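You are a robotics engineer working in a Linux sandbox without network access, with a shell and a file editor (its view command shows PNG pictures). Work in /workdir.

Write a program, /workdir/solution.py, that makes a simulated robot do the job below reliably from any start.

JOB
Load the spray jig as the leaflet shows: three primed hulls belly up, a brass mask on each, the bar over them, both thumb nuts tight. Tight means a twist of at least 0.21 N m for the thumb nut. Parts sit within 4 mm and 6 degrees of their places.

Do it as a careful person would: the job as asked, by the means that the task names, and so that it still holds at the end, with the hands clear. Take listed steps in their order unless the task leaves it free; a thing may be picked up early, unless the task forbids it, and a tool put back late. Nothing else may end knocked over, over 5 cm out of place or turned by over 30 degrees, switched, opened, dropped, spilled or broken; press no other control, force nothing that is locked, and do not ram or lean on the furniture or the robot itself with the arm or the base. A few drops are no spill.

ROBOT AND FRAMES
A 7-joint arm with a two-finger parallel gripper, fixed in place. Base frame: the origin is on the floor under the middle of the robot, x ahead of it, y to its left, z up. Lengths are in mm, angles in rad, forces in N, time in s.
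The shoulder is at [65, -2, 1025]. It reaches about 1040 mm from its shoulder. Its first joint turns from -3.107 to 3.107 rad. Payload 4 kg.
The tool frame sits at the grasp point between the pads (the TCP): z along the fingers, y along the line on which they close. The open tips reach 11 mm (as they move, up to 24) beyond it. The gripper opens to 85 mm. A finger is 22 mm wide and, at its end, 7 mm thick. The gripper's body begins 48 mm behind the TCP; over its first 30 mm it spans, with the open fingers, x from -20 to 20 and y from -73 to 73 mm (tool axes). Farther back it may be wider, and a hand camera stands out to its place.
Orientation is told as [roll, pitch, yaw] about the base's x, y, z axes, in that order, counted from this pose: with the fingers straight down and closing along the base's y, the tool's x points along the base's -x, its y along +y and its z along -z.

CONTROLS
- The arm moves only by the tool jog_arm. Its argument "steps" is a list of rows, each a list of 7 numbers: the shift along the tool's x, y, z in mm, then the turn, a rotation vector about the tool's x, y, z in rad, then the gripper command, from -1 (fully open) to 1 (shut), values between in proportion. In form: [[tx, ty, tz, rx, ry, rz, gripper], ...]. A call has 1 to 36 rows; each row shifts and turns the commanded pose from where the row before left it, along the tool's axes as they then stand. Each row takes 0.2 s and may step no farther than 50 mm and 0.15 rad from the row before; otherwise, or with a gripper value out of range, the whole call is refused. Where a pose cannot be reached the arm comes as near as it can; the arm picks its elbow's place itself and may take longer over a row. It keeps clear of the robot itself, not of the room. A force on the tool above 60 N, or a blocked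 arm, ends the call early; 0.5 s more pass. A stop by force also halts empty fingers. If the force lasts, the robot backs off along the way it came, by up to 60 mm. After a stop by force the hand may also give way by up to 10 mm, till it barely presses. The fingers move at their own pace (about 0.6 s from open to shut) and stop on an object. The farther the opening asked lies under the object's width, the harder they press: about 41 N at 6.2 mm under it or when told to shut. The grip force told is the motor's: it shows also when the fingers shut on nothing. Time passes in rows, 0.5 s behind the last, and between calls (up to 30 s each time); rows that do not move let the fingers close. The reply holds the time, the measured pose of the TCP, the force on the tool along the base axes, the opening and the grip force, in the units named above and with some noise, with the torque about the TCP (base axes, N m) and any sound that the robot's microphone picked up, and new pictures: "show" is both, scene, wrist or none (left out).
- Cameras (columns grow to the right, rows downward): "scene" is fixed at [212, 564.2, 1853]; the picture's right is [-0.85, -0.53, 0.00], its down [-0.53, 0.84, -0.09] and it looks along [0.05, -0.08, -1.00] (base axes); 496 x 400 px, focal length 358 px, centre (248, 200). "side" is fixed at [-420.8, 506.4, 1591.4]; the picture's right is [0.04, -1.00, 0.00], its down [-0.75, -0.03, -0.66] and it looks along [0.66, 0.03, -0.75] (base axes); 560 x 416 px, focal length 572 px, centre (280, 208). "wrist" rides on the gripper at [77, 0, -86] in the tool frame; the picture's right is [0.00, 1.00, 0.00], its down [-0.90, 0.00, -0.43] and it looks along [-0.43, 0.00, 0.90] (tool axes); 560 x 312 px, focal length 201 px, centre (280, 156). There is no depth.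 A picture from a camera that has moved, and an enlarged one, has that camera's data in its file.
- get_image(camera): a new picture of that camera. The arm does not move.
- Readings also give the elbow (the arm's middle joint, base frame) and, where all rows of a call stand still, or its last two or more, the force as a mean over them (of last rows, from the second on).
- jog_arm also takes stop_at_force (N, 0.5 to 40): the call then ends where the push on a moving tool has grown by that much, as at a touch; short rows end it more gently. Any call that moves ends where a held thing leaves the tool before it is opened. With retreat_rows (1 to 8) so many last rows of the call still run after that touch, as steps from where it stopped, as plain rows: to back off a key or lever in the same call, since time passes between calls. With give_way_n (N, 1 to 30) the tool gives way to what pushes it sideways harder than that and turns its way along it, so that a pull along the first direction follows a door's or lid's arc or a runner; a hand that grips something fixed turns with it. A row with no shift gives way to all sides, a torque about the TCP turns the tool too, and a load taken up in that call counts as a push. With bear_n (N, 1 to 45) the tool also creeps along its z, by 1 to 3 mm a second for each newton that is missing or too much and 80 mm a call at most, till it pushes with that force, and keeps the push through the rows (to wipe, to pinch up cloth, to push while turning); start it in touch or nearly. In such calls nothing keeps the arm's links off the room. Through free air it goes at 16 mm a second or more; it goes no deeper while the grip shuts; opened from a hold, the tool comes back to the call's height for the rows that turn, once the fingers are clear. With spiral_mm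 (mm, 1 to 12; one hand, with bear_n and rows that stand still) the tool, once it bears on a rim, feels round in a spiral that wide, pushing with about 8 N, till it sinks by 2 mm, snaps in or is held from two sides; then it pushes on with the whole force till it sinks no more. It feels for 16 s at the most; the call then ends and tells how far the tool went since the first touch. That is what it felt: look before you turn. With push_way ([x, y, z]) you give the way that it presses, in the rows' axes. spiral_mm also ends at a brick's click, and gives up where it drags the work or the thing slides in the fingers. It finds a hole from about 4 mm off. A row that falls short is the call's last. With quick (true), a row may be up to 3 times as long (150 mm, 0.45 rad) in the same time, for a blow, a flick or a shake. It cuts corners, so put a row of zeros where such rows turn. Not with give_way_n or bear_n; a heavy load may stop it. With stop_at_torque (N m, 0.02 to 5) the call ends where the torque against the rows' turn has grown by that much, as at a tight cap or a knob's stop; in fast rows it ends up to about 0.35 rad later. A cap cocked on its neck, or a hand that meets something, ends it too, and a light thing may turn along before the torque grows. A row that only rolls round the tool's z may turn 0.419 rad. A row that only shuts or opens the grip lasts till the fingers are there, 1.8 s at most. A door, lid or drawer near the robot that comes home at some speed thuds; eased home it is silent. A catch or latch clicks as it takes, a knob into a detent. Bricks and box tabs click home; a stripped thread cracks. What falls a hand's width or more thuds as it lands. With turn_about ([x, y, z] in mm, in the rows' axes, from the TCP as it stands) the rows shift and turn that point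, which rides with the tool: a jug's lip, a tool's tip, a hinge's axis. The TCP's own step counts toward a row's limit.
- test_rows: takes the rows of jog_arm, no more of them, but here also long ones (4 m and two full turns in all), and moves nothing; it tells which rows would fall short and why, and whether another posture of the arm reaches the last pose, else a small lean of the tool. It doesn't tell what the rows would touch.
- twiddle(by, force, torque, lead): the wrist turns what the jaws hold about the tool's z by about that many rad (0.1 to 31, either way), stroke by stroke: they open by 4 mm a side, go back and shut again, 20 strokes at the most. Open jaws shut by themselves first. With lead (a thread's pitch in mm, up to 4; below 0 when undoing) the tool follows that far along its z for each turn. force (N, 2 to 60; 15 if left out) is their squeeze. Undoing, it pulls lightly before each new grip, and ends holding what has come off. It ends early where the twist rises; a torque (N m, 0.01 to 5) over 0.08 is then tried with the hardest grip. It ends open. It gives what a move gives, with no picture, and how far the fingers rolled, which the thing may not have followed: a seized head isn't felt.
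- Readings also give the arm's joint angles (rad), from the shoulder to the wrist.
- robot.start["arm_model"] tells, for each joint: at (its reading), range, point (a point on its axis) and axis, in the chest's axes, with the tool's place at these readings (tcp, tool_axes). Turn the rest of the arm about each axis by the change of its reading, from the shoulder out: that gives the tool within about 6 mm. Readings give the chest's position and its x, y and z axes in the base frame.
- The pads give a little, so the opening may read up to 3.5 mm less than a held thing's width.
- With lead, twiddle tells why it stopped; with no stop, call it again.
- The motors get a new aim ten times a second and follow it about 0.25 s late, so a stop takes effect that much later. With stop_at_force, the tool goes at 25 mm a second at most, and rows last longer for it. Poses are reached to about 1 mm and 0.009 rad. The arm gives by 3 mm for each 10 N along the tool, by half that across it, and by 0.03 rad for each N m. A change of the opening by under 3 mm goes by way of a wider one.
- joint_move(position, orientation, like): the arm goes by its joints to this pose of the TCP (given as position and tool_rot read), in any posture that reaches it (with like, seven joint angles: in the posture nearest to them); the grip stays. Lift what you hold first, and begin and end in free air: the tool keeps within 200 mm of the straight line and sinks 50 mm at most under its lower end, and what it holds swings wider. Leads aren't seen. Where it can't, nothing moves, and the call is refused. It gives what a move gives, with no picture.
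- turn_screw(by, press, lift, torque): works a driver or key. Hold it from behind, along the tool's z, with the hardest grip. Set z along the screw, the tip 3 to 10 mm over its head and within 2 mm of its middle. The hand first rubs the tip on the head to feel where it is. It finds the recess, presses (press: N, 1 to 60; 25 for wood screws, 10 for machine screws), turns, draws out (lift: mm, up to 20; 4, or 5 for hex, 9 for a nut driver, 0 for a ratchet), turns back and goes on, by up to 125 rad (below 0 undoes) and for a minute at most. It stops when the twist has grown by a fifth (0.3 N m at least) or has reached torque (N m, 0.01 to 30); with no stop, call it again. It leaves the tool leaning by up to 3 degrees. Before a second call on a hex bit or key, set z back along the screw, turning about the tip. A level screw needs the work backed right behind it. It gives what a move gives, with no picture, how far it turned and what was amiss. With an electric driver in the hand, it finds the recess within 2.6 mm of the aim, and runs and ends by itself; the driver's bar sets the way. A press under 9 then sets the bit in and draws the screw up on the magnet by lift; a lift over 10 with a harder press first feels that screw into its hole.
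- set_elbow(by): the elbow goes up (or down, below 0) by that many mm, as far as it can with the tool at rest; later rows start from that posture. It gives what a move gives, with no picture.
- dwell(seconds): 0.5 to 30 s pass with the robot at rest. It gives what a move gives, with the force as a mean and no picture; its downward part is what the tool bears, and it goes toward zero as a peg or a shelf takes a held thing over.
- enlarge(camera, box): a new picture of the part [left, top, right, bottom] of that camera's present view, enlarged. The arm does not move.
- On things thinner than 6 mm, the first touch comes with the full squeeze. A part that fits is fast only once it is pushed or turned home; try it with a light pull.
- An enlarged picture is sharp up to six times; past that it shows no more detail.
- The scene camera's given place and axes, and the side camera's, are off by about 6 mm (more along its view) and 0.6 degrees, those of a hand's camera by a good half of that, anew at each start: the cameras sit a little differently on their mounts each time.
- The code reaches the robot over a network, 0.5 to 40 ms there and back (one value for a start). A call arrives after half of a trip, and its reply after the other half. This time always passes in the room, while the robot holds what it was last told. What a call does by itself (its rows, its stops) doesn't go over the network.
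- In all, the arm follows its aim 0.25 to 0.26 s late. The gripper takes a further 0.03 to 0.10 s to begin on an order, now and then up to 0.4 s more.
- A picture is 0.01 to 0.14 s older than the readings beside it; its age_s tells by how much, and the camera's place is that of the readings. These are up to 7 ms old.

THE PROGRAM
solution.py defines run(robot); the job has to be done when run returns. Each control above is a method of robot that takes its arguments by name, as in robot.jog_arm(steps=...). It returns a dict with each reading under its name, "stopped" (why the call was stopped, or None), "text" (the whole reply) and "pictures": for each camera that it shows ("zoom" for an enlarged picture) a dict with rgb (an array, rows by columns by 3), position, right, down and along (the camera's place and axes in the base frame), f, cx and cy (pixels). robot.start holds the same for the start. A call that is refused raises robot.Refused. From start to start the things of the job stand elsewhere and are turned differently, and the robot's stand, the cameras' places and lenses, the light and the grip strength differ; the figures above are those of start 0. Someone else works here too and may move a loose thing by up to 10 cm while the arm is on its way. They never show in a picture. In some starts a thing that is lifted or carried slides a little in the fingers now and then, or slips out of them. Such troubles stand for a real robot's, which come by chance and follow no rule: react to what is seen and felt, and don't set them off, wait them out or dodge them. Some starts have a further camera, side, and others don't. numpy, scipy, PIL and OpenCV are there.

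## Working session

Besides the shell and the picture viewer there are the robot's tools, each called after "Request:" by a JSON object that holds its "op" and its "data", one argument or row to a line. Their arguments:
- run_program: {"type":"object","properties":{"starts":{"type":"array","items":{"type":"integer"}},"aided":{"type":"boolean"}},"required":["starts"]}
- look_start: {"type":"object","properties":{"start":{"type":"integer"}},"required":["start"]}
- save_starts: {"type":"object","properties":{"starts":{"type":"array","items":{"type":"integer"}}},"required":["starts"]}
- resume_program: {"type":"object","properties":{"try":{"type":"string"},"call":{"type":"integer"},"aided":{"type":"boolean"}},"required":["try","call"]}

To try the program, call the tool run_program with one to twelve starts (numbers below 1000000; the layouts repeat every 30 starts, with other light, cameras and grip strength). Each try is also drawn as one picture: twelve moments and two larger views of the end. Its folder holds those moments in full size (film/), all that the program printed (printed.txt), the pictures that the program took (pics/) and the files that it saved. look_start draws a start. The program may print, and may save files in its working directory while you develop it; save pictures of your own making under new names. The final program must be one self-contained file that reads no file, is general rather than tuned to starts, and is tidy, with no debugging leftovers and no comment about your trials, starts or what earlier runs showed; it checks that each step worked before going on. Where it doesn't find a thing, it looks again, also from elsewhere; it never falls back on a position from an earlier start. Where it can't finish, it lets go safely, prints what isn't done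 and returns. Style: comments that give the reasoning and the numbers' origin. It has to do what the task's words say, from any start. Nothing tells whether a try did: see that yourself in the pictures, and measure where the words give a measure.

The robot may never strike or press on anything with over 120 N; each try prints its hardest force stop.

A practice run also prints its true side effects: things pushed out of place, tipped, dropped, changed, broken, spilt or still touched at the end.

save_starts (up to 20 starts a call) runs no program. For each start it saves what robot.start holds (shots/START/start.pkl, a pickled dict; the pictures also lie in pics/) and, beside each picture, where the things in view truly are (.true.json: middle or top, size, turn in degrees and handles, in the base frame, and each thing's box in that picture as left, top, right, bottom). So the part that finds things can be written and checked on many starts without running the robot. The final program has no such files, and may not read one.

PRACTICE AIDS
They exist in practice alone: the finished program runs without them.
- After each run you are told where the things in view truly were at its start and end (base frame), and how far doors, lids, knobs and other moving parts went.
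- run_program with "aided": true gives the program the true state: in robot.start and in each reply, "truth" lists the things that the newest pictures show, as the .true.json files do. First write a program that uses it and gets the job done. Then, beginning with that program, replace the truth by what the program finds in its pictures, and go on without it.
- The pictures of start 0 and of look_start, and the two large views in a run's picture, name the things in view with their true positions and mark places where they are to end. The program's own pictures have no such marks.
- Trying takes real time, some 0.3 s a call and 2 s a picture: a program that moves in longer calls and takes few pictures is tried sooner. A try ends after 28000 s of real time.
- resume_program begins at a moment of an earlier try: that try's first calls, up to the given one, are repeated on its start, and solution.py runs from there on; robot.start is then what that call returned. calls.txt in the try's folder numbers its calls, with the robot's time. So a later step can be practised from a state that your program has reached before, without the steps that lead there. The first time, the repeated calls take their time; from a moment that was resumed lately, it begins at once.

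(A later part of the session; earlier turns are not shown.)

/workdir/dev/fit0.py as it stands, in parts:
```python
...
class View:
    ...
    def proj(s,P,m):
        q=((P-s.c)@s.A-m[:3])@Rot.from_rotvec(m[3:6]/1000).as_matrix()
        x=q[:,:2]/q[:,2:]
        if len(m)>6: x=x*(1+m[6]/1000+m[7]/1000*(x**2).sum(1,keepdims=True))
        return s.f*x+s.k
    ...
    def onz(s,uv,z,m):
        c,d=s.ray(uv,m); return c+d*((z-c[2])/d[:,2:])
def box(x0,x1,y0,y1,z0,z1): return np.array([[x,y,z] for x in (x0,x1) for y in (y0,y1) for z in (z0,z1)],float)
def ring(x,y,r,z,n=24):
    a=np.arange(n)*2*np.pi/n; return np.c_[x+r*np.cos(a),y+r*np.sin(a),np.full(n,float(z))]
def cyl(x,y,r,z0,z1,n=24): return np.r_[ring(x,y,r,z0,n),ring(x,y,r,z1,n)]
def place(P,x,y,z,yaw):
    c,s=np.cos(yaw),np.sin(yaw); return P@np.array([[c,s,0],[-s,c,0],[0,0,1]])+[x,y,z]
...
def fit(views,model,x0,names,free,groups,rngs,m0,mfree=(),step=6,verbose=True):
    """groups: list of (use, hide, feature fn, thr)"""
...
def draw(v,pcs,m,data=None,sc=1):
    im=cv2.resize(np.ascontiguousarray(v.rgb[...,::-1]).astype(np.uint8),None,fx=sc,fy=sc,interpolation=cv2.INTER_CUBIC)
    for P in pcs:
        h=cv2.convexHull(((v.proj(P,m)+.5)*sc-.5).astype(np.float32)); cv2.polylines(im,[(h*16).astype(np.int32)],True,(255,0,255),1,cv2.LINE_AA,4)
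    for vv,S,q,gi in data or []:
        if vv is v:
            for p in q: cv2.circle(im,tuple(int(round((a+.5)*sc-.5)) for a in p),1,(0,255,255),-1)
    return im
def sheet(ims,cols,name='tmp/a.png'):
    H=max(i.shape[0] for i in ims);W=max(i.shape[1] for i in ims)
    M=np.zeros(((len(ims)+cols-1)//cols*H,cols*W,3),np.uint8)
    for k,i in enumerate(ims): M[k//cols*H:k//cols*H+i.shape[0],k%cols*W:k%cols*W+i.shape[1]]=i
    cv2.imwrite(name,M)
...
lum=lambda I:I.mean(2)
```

View /workdir/tmp/a.png

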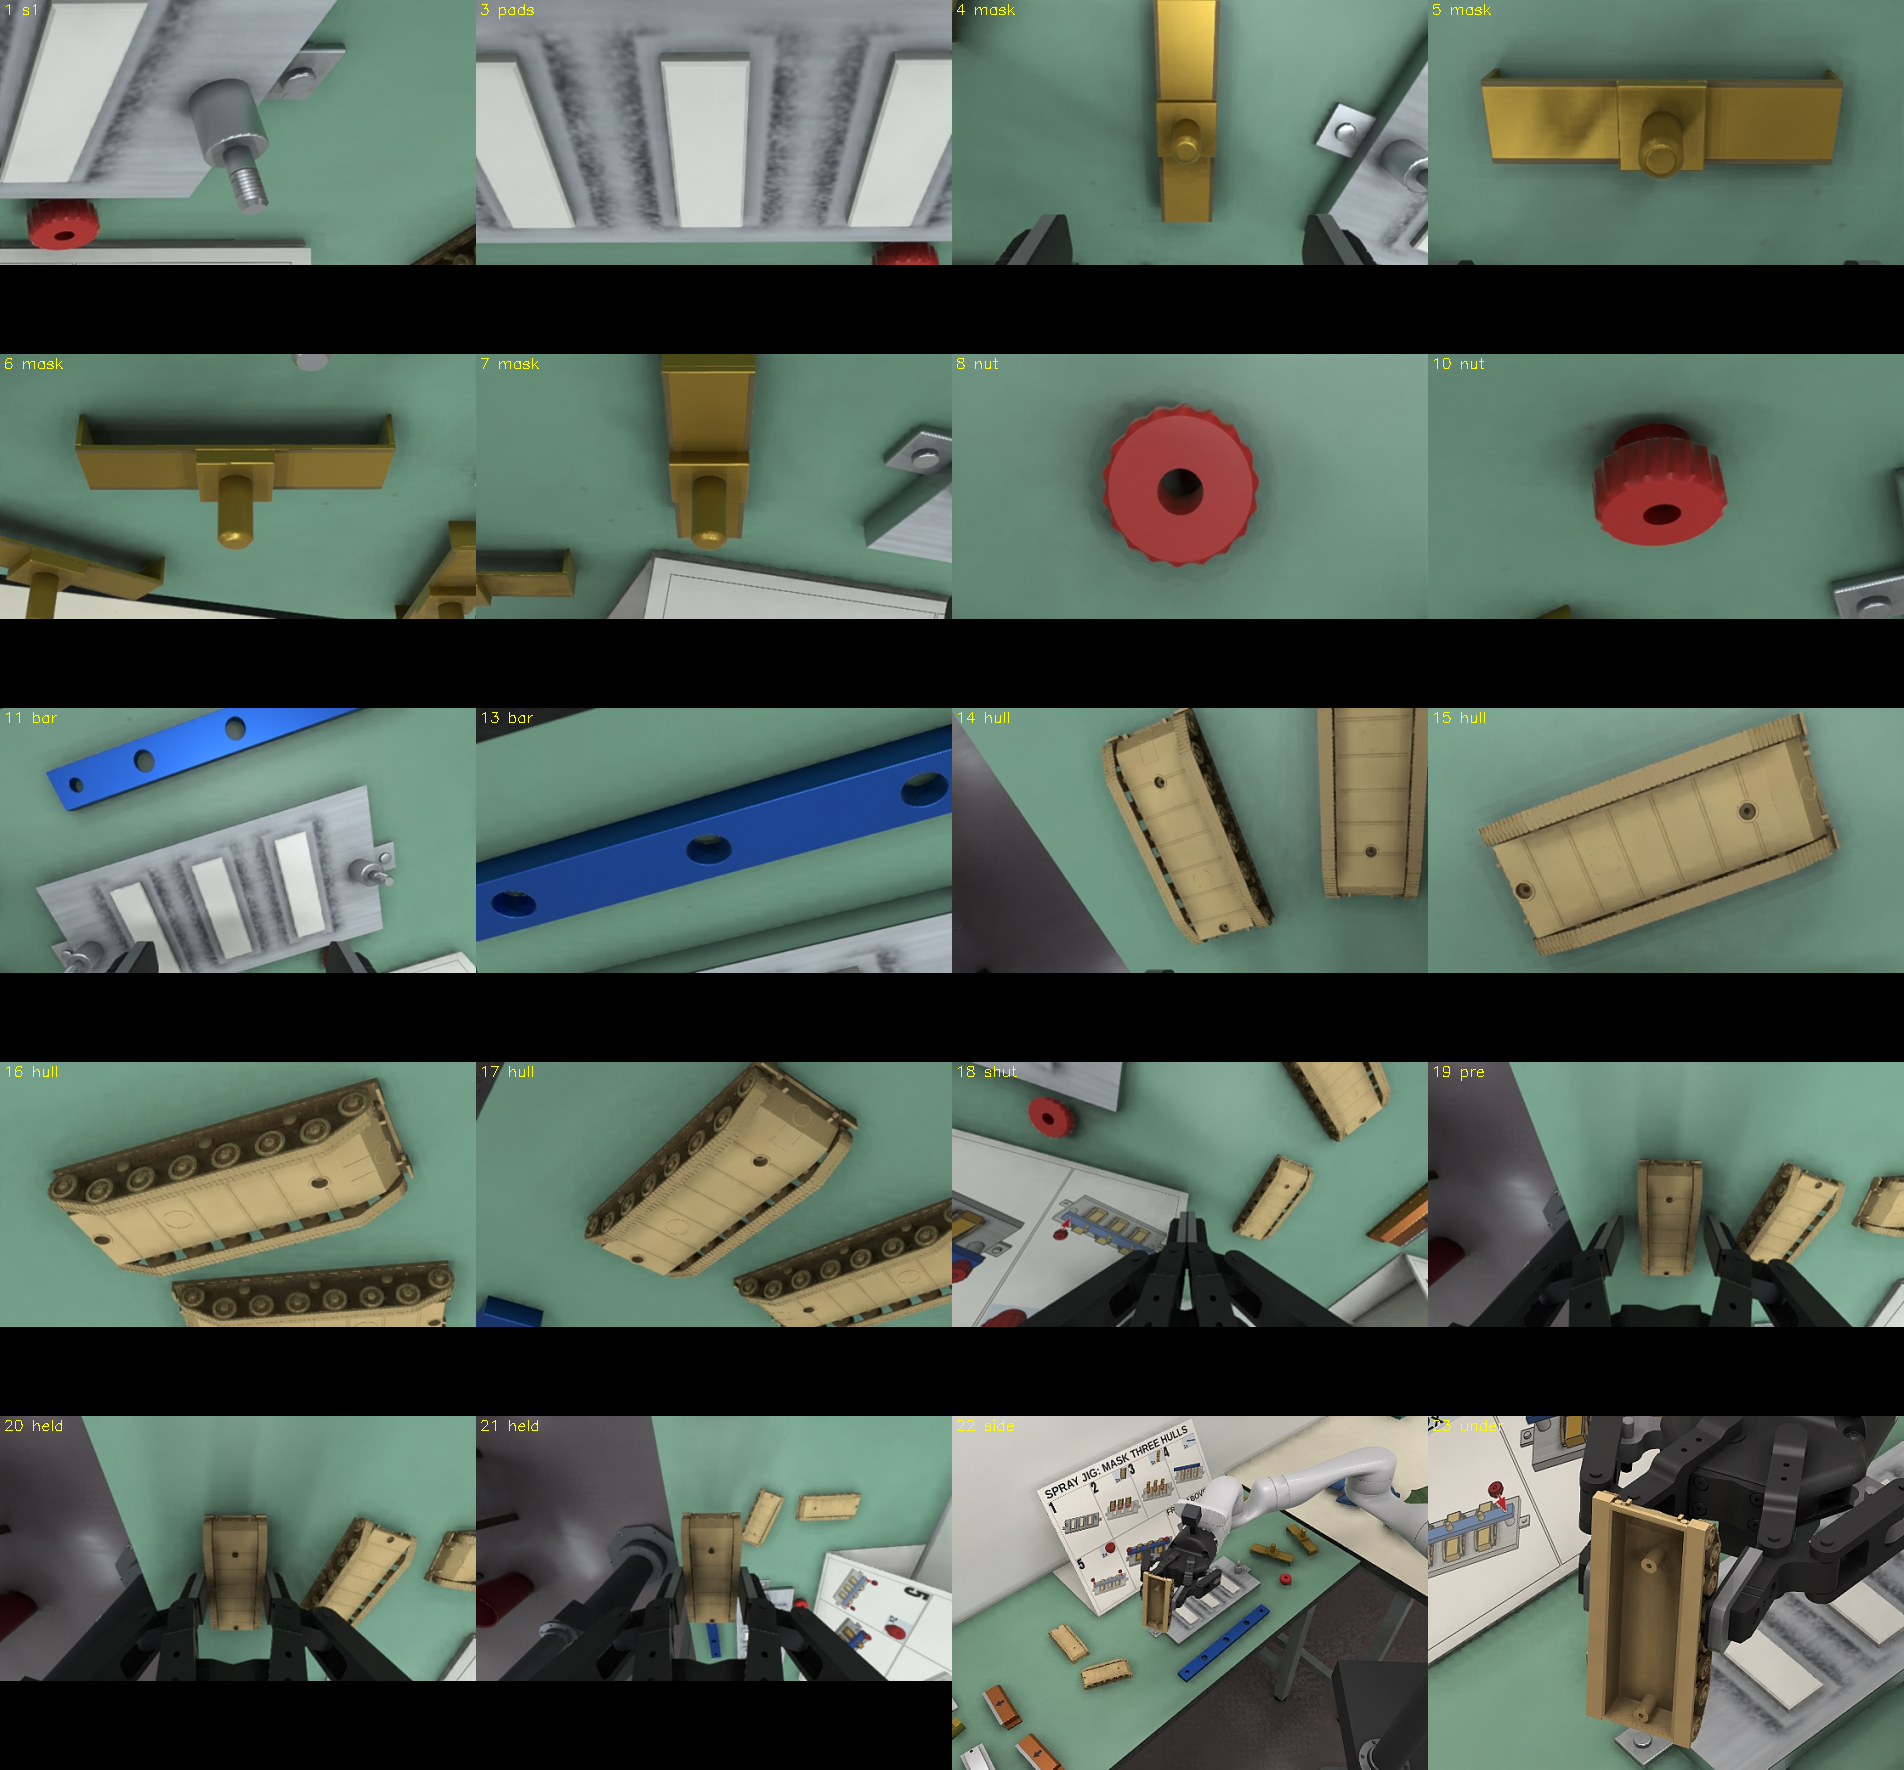

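```bash
cd /workdir; cat > tmp/j2.py <<'E'
import sys; sys.path.insert(0,'dev')
from fit0 import *
L=pickle.load(open('runs/005_start0/log.pkl','rb')); L2=pickle.load(open('runs/007_start0/log.pkl','rb'))
V=[View(l['pic']) for l in L]; V2=[View(l['pic']) for l in L2]
x,m=pickle.load(open('tmp/j1.pkl','rb')); m=m[:6]; m[2]-=0
def model(x):
    P=[box(-x['W']/2,x['W']/2,-x['L']/2,x['L']/2,0,x['H'])]
    for s in(-1,1): P.append(box(-x['tw']/2,x['tw']/2,s*x['L']/2,s*(x['L']/2+x['tl']),0,x['th']))
    for s in(-1,1): P.append(cyl(x['sx'],s*x['sy'],x['pr'],x['H'],x['ph']))
    for s in(-1,1): P.append(np.r_[cyl(x['sx'],s*x['sy'],x['sr'],x['ph'],x['sh']-1),ring(x['sx'],s*x['sy'],x['sr']-1,x['sh'])])
    for s in(-1,0,1): P.append(box(x['px']-x['pl']/2,x['px']+x['pl']/2,s*x['pitch']-x['pw']/2,s*x['pitch']+x['pw']/2,x['pz'],x['pz']))
    return [place(p,x['x'],x['y'],x['z'],np.radians(x['yaw'])) for p in P]
x.update(H=12,pz=16.3,z=731,ph=36,sh=56)
G=[([0],range(7),notgreen,4),([7,8,9],[3,4,5,6],lum,4)]
VV=V[4:]+V2[:4]
x,m,D=fit(VV,model,x,None,['x','y','z','yaw','W','L','H','pl','pw','pitch','pz','px'],G,[6,4,2,1,1],m,range(6),step=12)
G2=G+[([3,4,5,6],[0,1,2,3,4,5,6],notgreen,4),([3,4],[3,4,5,6],lambda I:-lum(I),4),([1,2],range(7),notgreen,4)]
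x,m,D=fit(VV,model,x,None,['sx','sy','pr','ph','sr','sh','tw','tl'],G2[2:],[6,4,2,1,1],m,[],step=5)
pickle.dump((x,m),open('tmp/j2.pkl','wb'))
sheet([draw(v,model(x),m,D) for v in (V[9],V[10],V[14],V[17],V2[1],V2[3])],3)
E
time python3 tmp/j2.py
```

```text
n 3227 med 0.25 {'x': 317.6, 'y': 501.6, 'z': 736.9, 'yaw': 44.99, 'W': 124.56, 'L': 262.77, 'H': 14.86, 'pl': 86.28, 'pw': 25.09, 'pitch': 66.08, 'pz': 19.29, 'px': -0.17} [ 2.13  1.26 -4.48  3.26 -4.89  1.89]
n 1434 med 0.533 {'sx': 0.16, 'sy': 116.5, 'pr': 8.98, 'ph': 36.18, 'sr': 3.86, 'sh': 56.48, 'tw': 23.66, 'tl': 24.16} [ 2.13  1.26 -4.48  3.26 -4.89  1.89]
real	0m34.152s
user	0m36.584s
sys	0m1.554s
```

View /workdir/tmp/a.png

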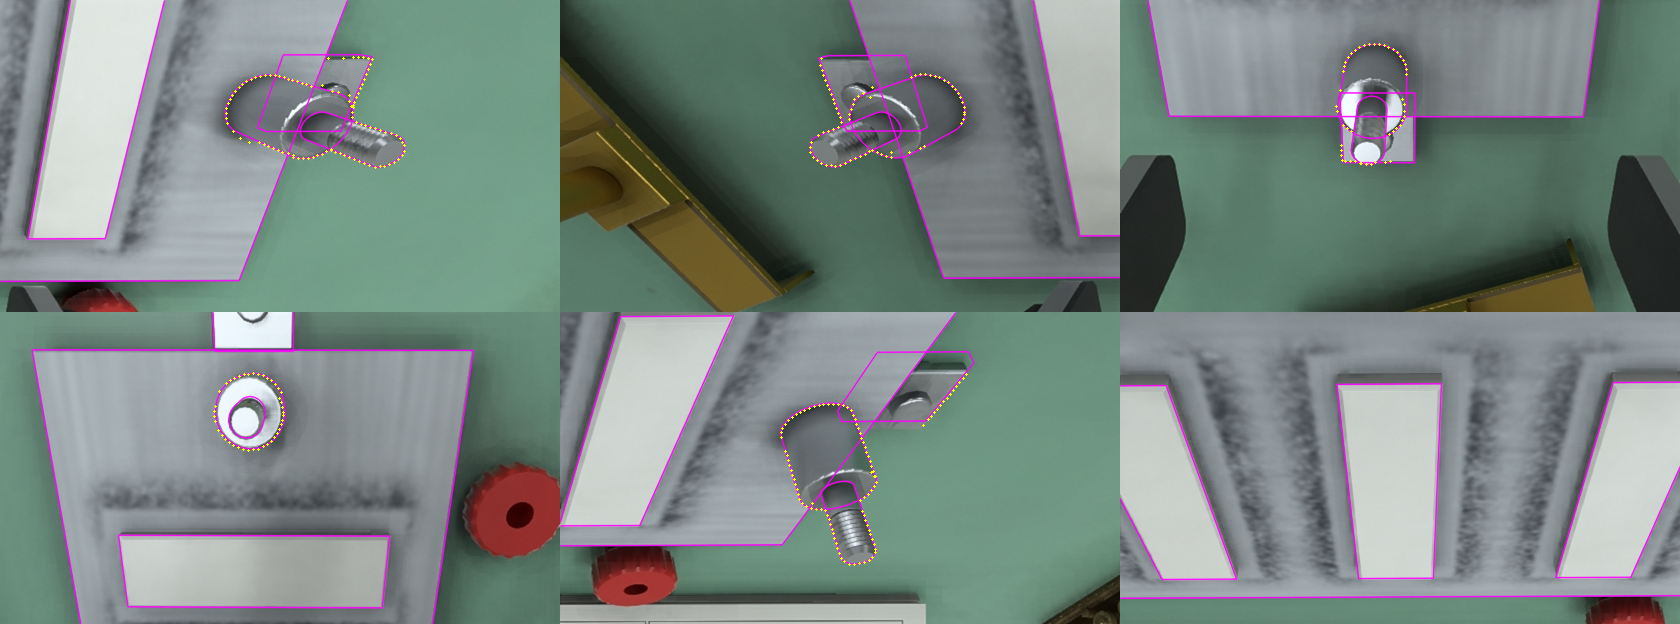

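```bash
cd /workdir; cat > tmp/j3.py <<'E'
import sys; sys.path.insert(0,'dev')
from fit0 import *
L2=pickle.load(open('runs/007_start0/log.pkl','rb')); V=[View(l['pic']) for l in L2]
_,m=pickle.load(open('tmp/j2.pkl','rb'))
def chroma(I): return 200*I/(I.sum(2,keepdims=True)+30)
rg=lambda I:(lambda C:C[...,0]-C[...,1])(chroma(I))
gb=lambda I:(lambda C:C[...,0]-C[...,2])(chroma(I))
bg=lambda I:(lambda C:C[...,2]-C[...,1])(chroma(I))
P_=lambda P,x:[place(p,x['x'],x['y'],740,np.radians(x['yaw'])) for p in P]
def mask(x):
    l,w=x['L']/2,x['W']/2
    return P_([box(-l,l,-w,w,x['z0'],x['z1']),box(-l,-l+2,-w,w,0,x['z1']),box(l-2,l,-w,w,0,x['z1']),box(-x['b'],x['b'],-x['bw'],x['bw'],x['z1'],x['z2']),np.r_[cyl(x['px'],0,x['r'],x['z2'],x['z3']-2),ring(x['px'],0,x['r']-2,x['z3'])]],x)
x=dict(x=488,y=363,yaw=66,L=107,W=27,z0=13,z1=15,b=13,bw=13,z2=21,r=6,z3=43,px=0)
x,_,D=fit(V[4:8],mask,x,None,['x','y','yaw','L','W','z0','z1','b','bw','z2','r','z3','px'],[(range(5),None,gb,1)],[3,2,1,1],m,step=5)
ims=[draw(v,mask(x),m,D) for v in V[5:8]]
def nut(x): return P_([cyl(0,0,x['r0'],0,x['z0']),cyl(0,0,x['r'],x['z0'],x['z1'])],x)
x=dict(x=381,y=307,yaw=0,r0=8,z0=7,r=14,z1=18)
x,_,D=fit(V[8:11],nut,x,None,['x','y','r0','z0','r','z1'],[(range(2),None,rg,1)],[3,2,1,1],m,step=5)
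ims+=[draw(v,nut(x),m,D) for v in V[10:11]]
def nh(x): return P_([ring(0,0,x['r'],18)],x)
x['r']=4; fit(V[8:11],nh,x,None,['x','y','r'],[([0],None,lambda I:-lum(I),1)],[1,1],m,step=5)
def bar(x): return P_([box(-x['L']/2,x['L']/2,-x['W']/2,x['W']/2,0,x['H'])]+[ring(s*x['p'],0,x['r'],x['H']) for s in(-1,0,1)]+[ring(s*x['q'],0,x['r2'],x['H']) for s in(-1,1)],x)
x=dict(x=198,y=450,yaw=137,L=262,W=26,H=10,p=66,r=7,q=116,r2=5)
L0=pickle.load(open('runs/004_start0/log.pkl','rb')); VB=V[11:14]+[View(L0[1]['pic'])]
x,_,D=fit(VB,bar,x,None,['x','y','yaw','L','W','H','p','r','q','r2'],[([0],[0],bg,1),(range(1,6),[],lambda I:-I[...,2],2)],[3,2,1,1],m,step=3)
ims+=[draw(v,bar(x),m,D) for v in V[11:13]]
def hull(x):
    w=x['W']/2; prof=[(-x['a'],0),(x['a2'],0),(x['f'],x['fz']),(x['f2'],x['H']),(-x['r2'],x['H']),(-x['r'],x['rz'])]
    return P_([np.array([[a,s*w,z] for a,z in prof for s in(-1,1)])],x)
x=dict(x=38,y=644,yaw=128,W=41,a=49,a2=49,f=50,fz=8,f2=35,H=18,r2=35,r=50,rz=8)
x,_,D=fit(V[14:18]+[V[19]],hull,x,None,['x','y','yaw','W','a2','f','fz','f2','H','r2','r','rz'],[([0],None,rg,1)],[3,2,1,1],m,step=5)
ims+=[draw(v,hull(x),m,D) for v in V[14:17]]
for v,uv in ((V[14],[[245,87],[321,258]]),(V[15],[[376,121],[113,214]]),(V[16],[[376,142],[119,209]])):
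  for z in (752,754,756):
    P=v.onz(np.array(uv),z,m)-[x['x'],x['y'],0]; print(z,place(P,0,0,0,-np.radians(x['yaw']))[:,:2].round(1).tolist())
sheet(ims,3)
E
time python3 tmp/j3.py
```

```text
n 813 med 0.226 {'x': 487.72, 'y': 362.54, 'yaw': 65.63, 'L': 106.82, 'W': 26.81, 'z0': 12.9, 'z1': 14.7, 'b': 12.95, 'bw': 13.3, 'z2': 20.03, 'r': 5.73, 'z3': 43.52, 'px': 0.33} [ 2.13  1.26 -4.48  3.26 -4.89  1.89]
n 332 med 1.12 {'x': 380.19, 'y': 306.4, 'r0': 8.74, 'z0': 8.52, 'r': 14.06, 'z1': 17.5} [ 2.13  1.26 -4.48  3.26 -4.89  1.89]
n 91 med 0.796 {'x': 380.11, 'y': 306.44, 'r': 4.2} [ 2.13  1.26 -4.48  3.26 -4.89  1.89]
n 1338 med 0.341 {'x': 197.85, 'y': 449.32, 'yaw': 136.49, 'L': 261.85, 'W': 24.38, 'H': 10.63, 'p': 65.93, 'r': 6.94, 'q': 116.04, 'r2': 4.55} [ 2.13  1.26 -4.48  3.26 -4.89  1.89]
n 829 med 0.533 {'x': 37.15, 'y': 644.17, 'yaw': 128.2, 'W': 40.62, 'a2': 48.65, 'f': 47.19, 'fz': 9.83, 'f2': 32.02, 'H': 18.17, 'r2': 34.03, 'r': 47.79, 'rz': 12.13} [ 2.13  1.26 -4.48  3.26 -4.89  1.89]
752 [[25.4, 0.7], [-44.4, 0.6]]
754 [[25.3, -0.4], [-43.8, -0.5]]
756 [[25.1, -1.4], [-43.1, -1.6]]
752 [[25.3, -0.0], [-44.6, 0.1]]
754 [[25.2, 0.1], [-43.9, 0.2]]
756 [[25.1, 0.2], [-43.1, 0.3]]
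752 [[24.8, -2.3], [-45.2, -2.1]]
754 [[25.5, 0.1], [-43.6, 0.4]]
756 [[26.2, 2.6], [-42.1, 2.9]]
real	0m6.702s
user	0m8.425s
sys	0m0.785s
```

View /workdir/tmp/a.png

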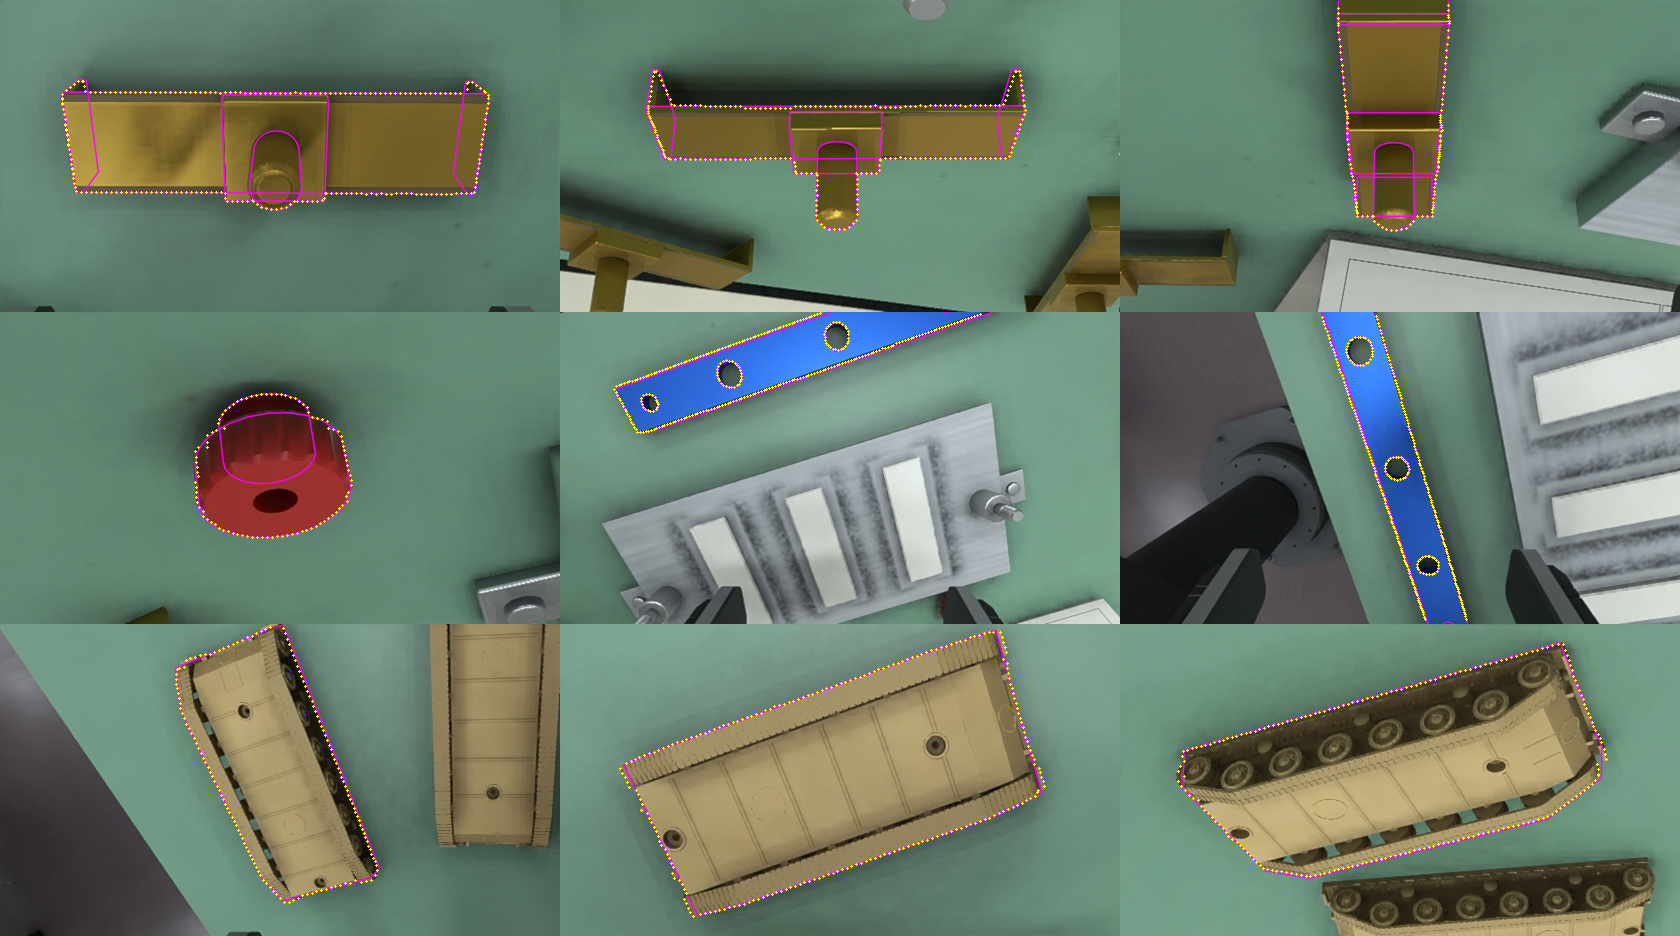

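```bash
cd /workdir; cat > dev/truth.py <<'E'
import json,glob,numpy as np
def truth(i):
    T={}
    for f in glob.glob(f'/workdir/shots/{i}/pics/*.true.json'):
        for t in json.load(open(f))['things']: T[(t['name'],tuple(t['centre']))]=t
    return list(T.values())
E
cat > tmp/reach.py <<'E'
import sys; sys.path.insert(0,'dev')
from truth import *
import pickle
s=pickle.load(open('shots/0/start.pkl','rb')); am=s['arm_model']; P=np.array(am['point'])
print('upper',np.linalg.norm(P[3]-P[1]),'fore',np.linalg.norm(P[5]-P[3]),'tool',np.linalg.norm(np.array(am['tcp'])-P[5]))
for i in range(30):
    o=[]
    for t in truth(i):
        k=t['name'].split()[-1]
        if k not in('hull','mask','nut'): continue
        c=np.array(t['centre'][:2])-[60,0]; D=np.linalg.norm(c)-5; az=np.degrees(np.arctan2(c[1],c[0])); ph=abs((t['yaw']-az+90)%180-90)
        if D>715:
            need=None
            if k=='hull':
                best=[]
                for th in np.radians(np.arange(0,71)):
                    W=np.array([D-309*np.sin(th)*np.cos(np.radians(ph)),309*np.sin(th)*np.sin(np.radians(ph)),766+309*np.cos(th)-1025])
                    if np.linalg.norm(W)<722: need=round(np.degrees(th)); break
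            o.append(f"{k} D{D:.0f}"+(f" phi{ph:.0f} lean {need}" if k=='hull' else ''))
    print(i,'; '.join(o))
E
python3 tmp/reach.py
```

```text
upper 420.84185865952065 fore 314.4119749627867 tool 309.60008074934353
0 hull D789 phi38 lean 17
1 hull D868 phi50 lean None
2 mask D848
3 hull D728 phi67 lean 4; hull D829 phi11 lean 21
4 hull D816 phi75 lean None
5 hull D844 phi29 lean 28; mask D794
6 hull D839 phi10 lean 23; mask D774
7 hull D855 phi55 lean None
8 hull D767 phi48 lean 14; mask D725
9 hull D779 phi28 lean 13; mask D815
10 hull D782 phi14 lean 12
11 hull D787 phi10 lean 13; mask D774; nut D716
12 mask D717; hull D730 phi2 lean 2; mask D777; mask D827
13 hull D799 phi41 lean 21
14 hull D848 phi83 lean None
15 hull D857 phi82 lean None; mask D877
16 
17 hull D736 phi31 lean 4
18 mask D729; hull D850 phi41 lean 37; mask D720; nut D764
19 hull D733 phi75 lean 10; hull D880 phi69 lean None
20 
21 hull D739 phi14 lean 4; hull D722 phi76 lean 2
22 mask D851
23 hull D732 phi34 lean 3; hull D831 phi51 lean 42
24 hull D796 phi13 lean 15; mask D862
25 hull D802 phi24 lean 17
26 hull D809 phi36 lean 22
27 hull D818 phi84 lean None
28 hull D787 phi35 lean 16
29 hull D765 phi4 lean 9; mask D757; nut D724
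```

```bash
cd /workdir; cat > tmp/col.py <<'E'
import sys; sys.path.insert(0,'dev')
from truth import *
from fit0 import *
import colorsys
for cam in ('scene','wrist'):
  out={}
  for i in range(30):
    s=pickle.load(open(f'shots/{i}/start.pkl','rb')); v=View(s['pictures'][cam])
    hsv=cv2.cvtColor(v.rgb/255,cv2.COLOR_RGB2HSV)
    g=hsv[(hsv[...,0]>100)&(hsv[...,0]<180)&(hsv[...,1]>.15)&(hsv[...,2]>.3)]
    if len(g)>500: out.setdefault('green',[]).append(np.median(g,0))
    for t in json.load(open(f'shots/{i}/pics/000_{cam}.true.json'))['things']:
        k=t['name'].split()[-1]; a=np.radians(t['yaw']); off={'hull':[0,0,5],'mask':[32,0,-7],'bar':[33,0,5],'nut':[9,0,9],'slide':[20,0,5],'block':[0,0,5]}.get(k)
        if off is None: continue
        P=place(np.array([off],float),*t['centre'],a); u=v.proj(P,np.zeros(6))[0].round().astype(int)
        if not(2<u[0]<hsv.shape[1]-3 and 2<u[1]<hsv.shape[0]-3): continue
        w=hsv[u[1]-1:u[1]+2,u[0]-1:u[0]+2].reshape(-1,3); w=w[np.argsort(w[:,1])[-3]].copy()
        if k=='nut' and w[0]>180: w[0]-=360
        out.setdefault(k,[]).append(w)
  for k,a in out.items(): print(cam,k,len(a),np.percentile(a,[3,10,50,90,97],axis=0).T.round(2).tolist())
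E
python3 tmp/col.py
```

```text
scene green 30 [[107.78, 109.97, 140.68, 150.97, 153.87], [0.19, 0.2, 0.22, 0.25, 0.25], [0.46, 0.49, 0.58, 0.66, 0.68]]
scene hull 90 [[36.05, 36.84, 39.2, 41.92, 43.81], [0.34, 0.36, 0.4, 0.47, 0.51], [0.4, 0.54, 0.74, 0.85, 0.91]]
scene mask 90 [[39.75, 40.66, 43.0, 71.55, 141.65], [0.23, 0.31, 0.64, 0.7, 0.72], [0.3, 0.36, 0.58, 0.86, 0.92]]
scene bar 30 [[48.46, 151.5, 216.0, 219.65, 220.37], [0.03, 0.05, 0.7, 0.77, 0.78], [0.39, 0.44, 0.83, 0.99, 1.0]]
scene nut 60 [[-0.13, 0.52, 5.16, 146.3, 151.38], [0.19, 0.22, 0.53, 0.72, 0.91], [0.23, 0.39, 0.6, 0.79, 0.82]]
scene slide 14 [[23.14, 25.69, 40.09, 149.71, 150.91], [0.05, 0.12, 0.5, 0.76, 0.82], [0.2, 0.21, 0.38, 0.49, 0.51]]
scene block 1 [[44.25, 44.25, 44.25, 44.25, 44.25], [0.61, 0.61, 0.61, 0.61, 0.61], [0.51, 0.51, 0.51, 0.51, 0.51]]
wrist green 30 [[117.17, 123.72, 139.68, 153.02, 155.95], [0.2, 0.21, 0.23, 0.25, 0.27], [0.49, 0.54, 0.62, 0.77, 0.92]]
wrist hull 69 [[35.53, 37.57, 40.56, 60.0, 163.2], [0.05, 0.17, 0.38, 0.46, 0.48], [0.12, 0.41, 0.82, 1.0, 1.0]]
wrist mask 83 [[24.6, 39.73, 42.97, 144.0, 207.24], [0.05, 0.06, 0.67, 0.71, 0.79], [0.05, 0.09, 0.47, 0.68, 0.74]]
wrist bar 30 [[194.7, 216.41, 218.54, 219.59, 219.66], [0.54, 0.69, 0.76, 0.8, 0.8], [0.34, 0.49, 0.73, 0.9, 1.0]]
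wrist nut 55 [[-120.0, 0.84, 3.37, 50.86, 128.36], [0.05, 0.12, 0.68, 0.75, 0.8], [0.09, 0.15, 0.64, 0.85, 0.95]]
wrist slide 12 [[24.68, 25.04, 36.51, 146.48, 150.16], [0.21, 0.23, 0.54, 0.7, 0.73], [0.26, 0.31, 0.5, 0.56, 0.62]]
wrist block 1 [[52.0, 52.0, 52.0, 52.0, 52.0], [0.69, 0.69, 0.69, 0.69, 0.69], [0.42, 0.42, 0.42, 0.42, 0.42]]
```

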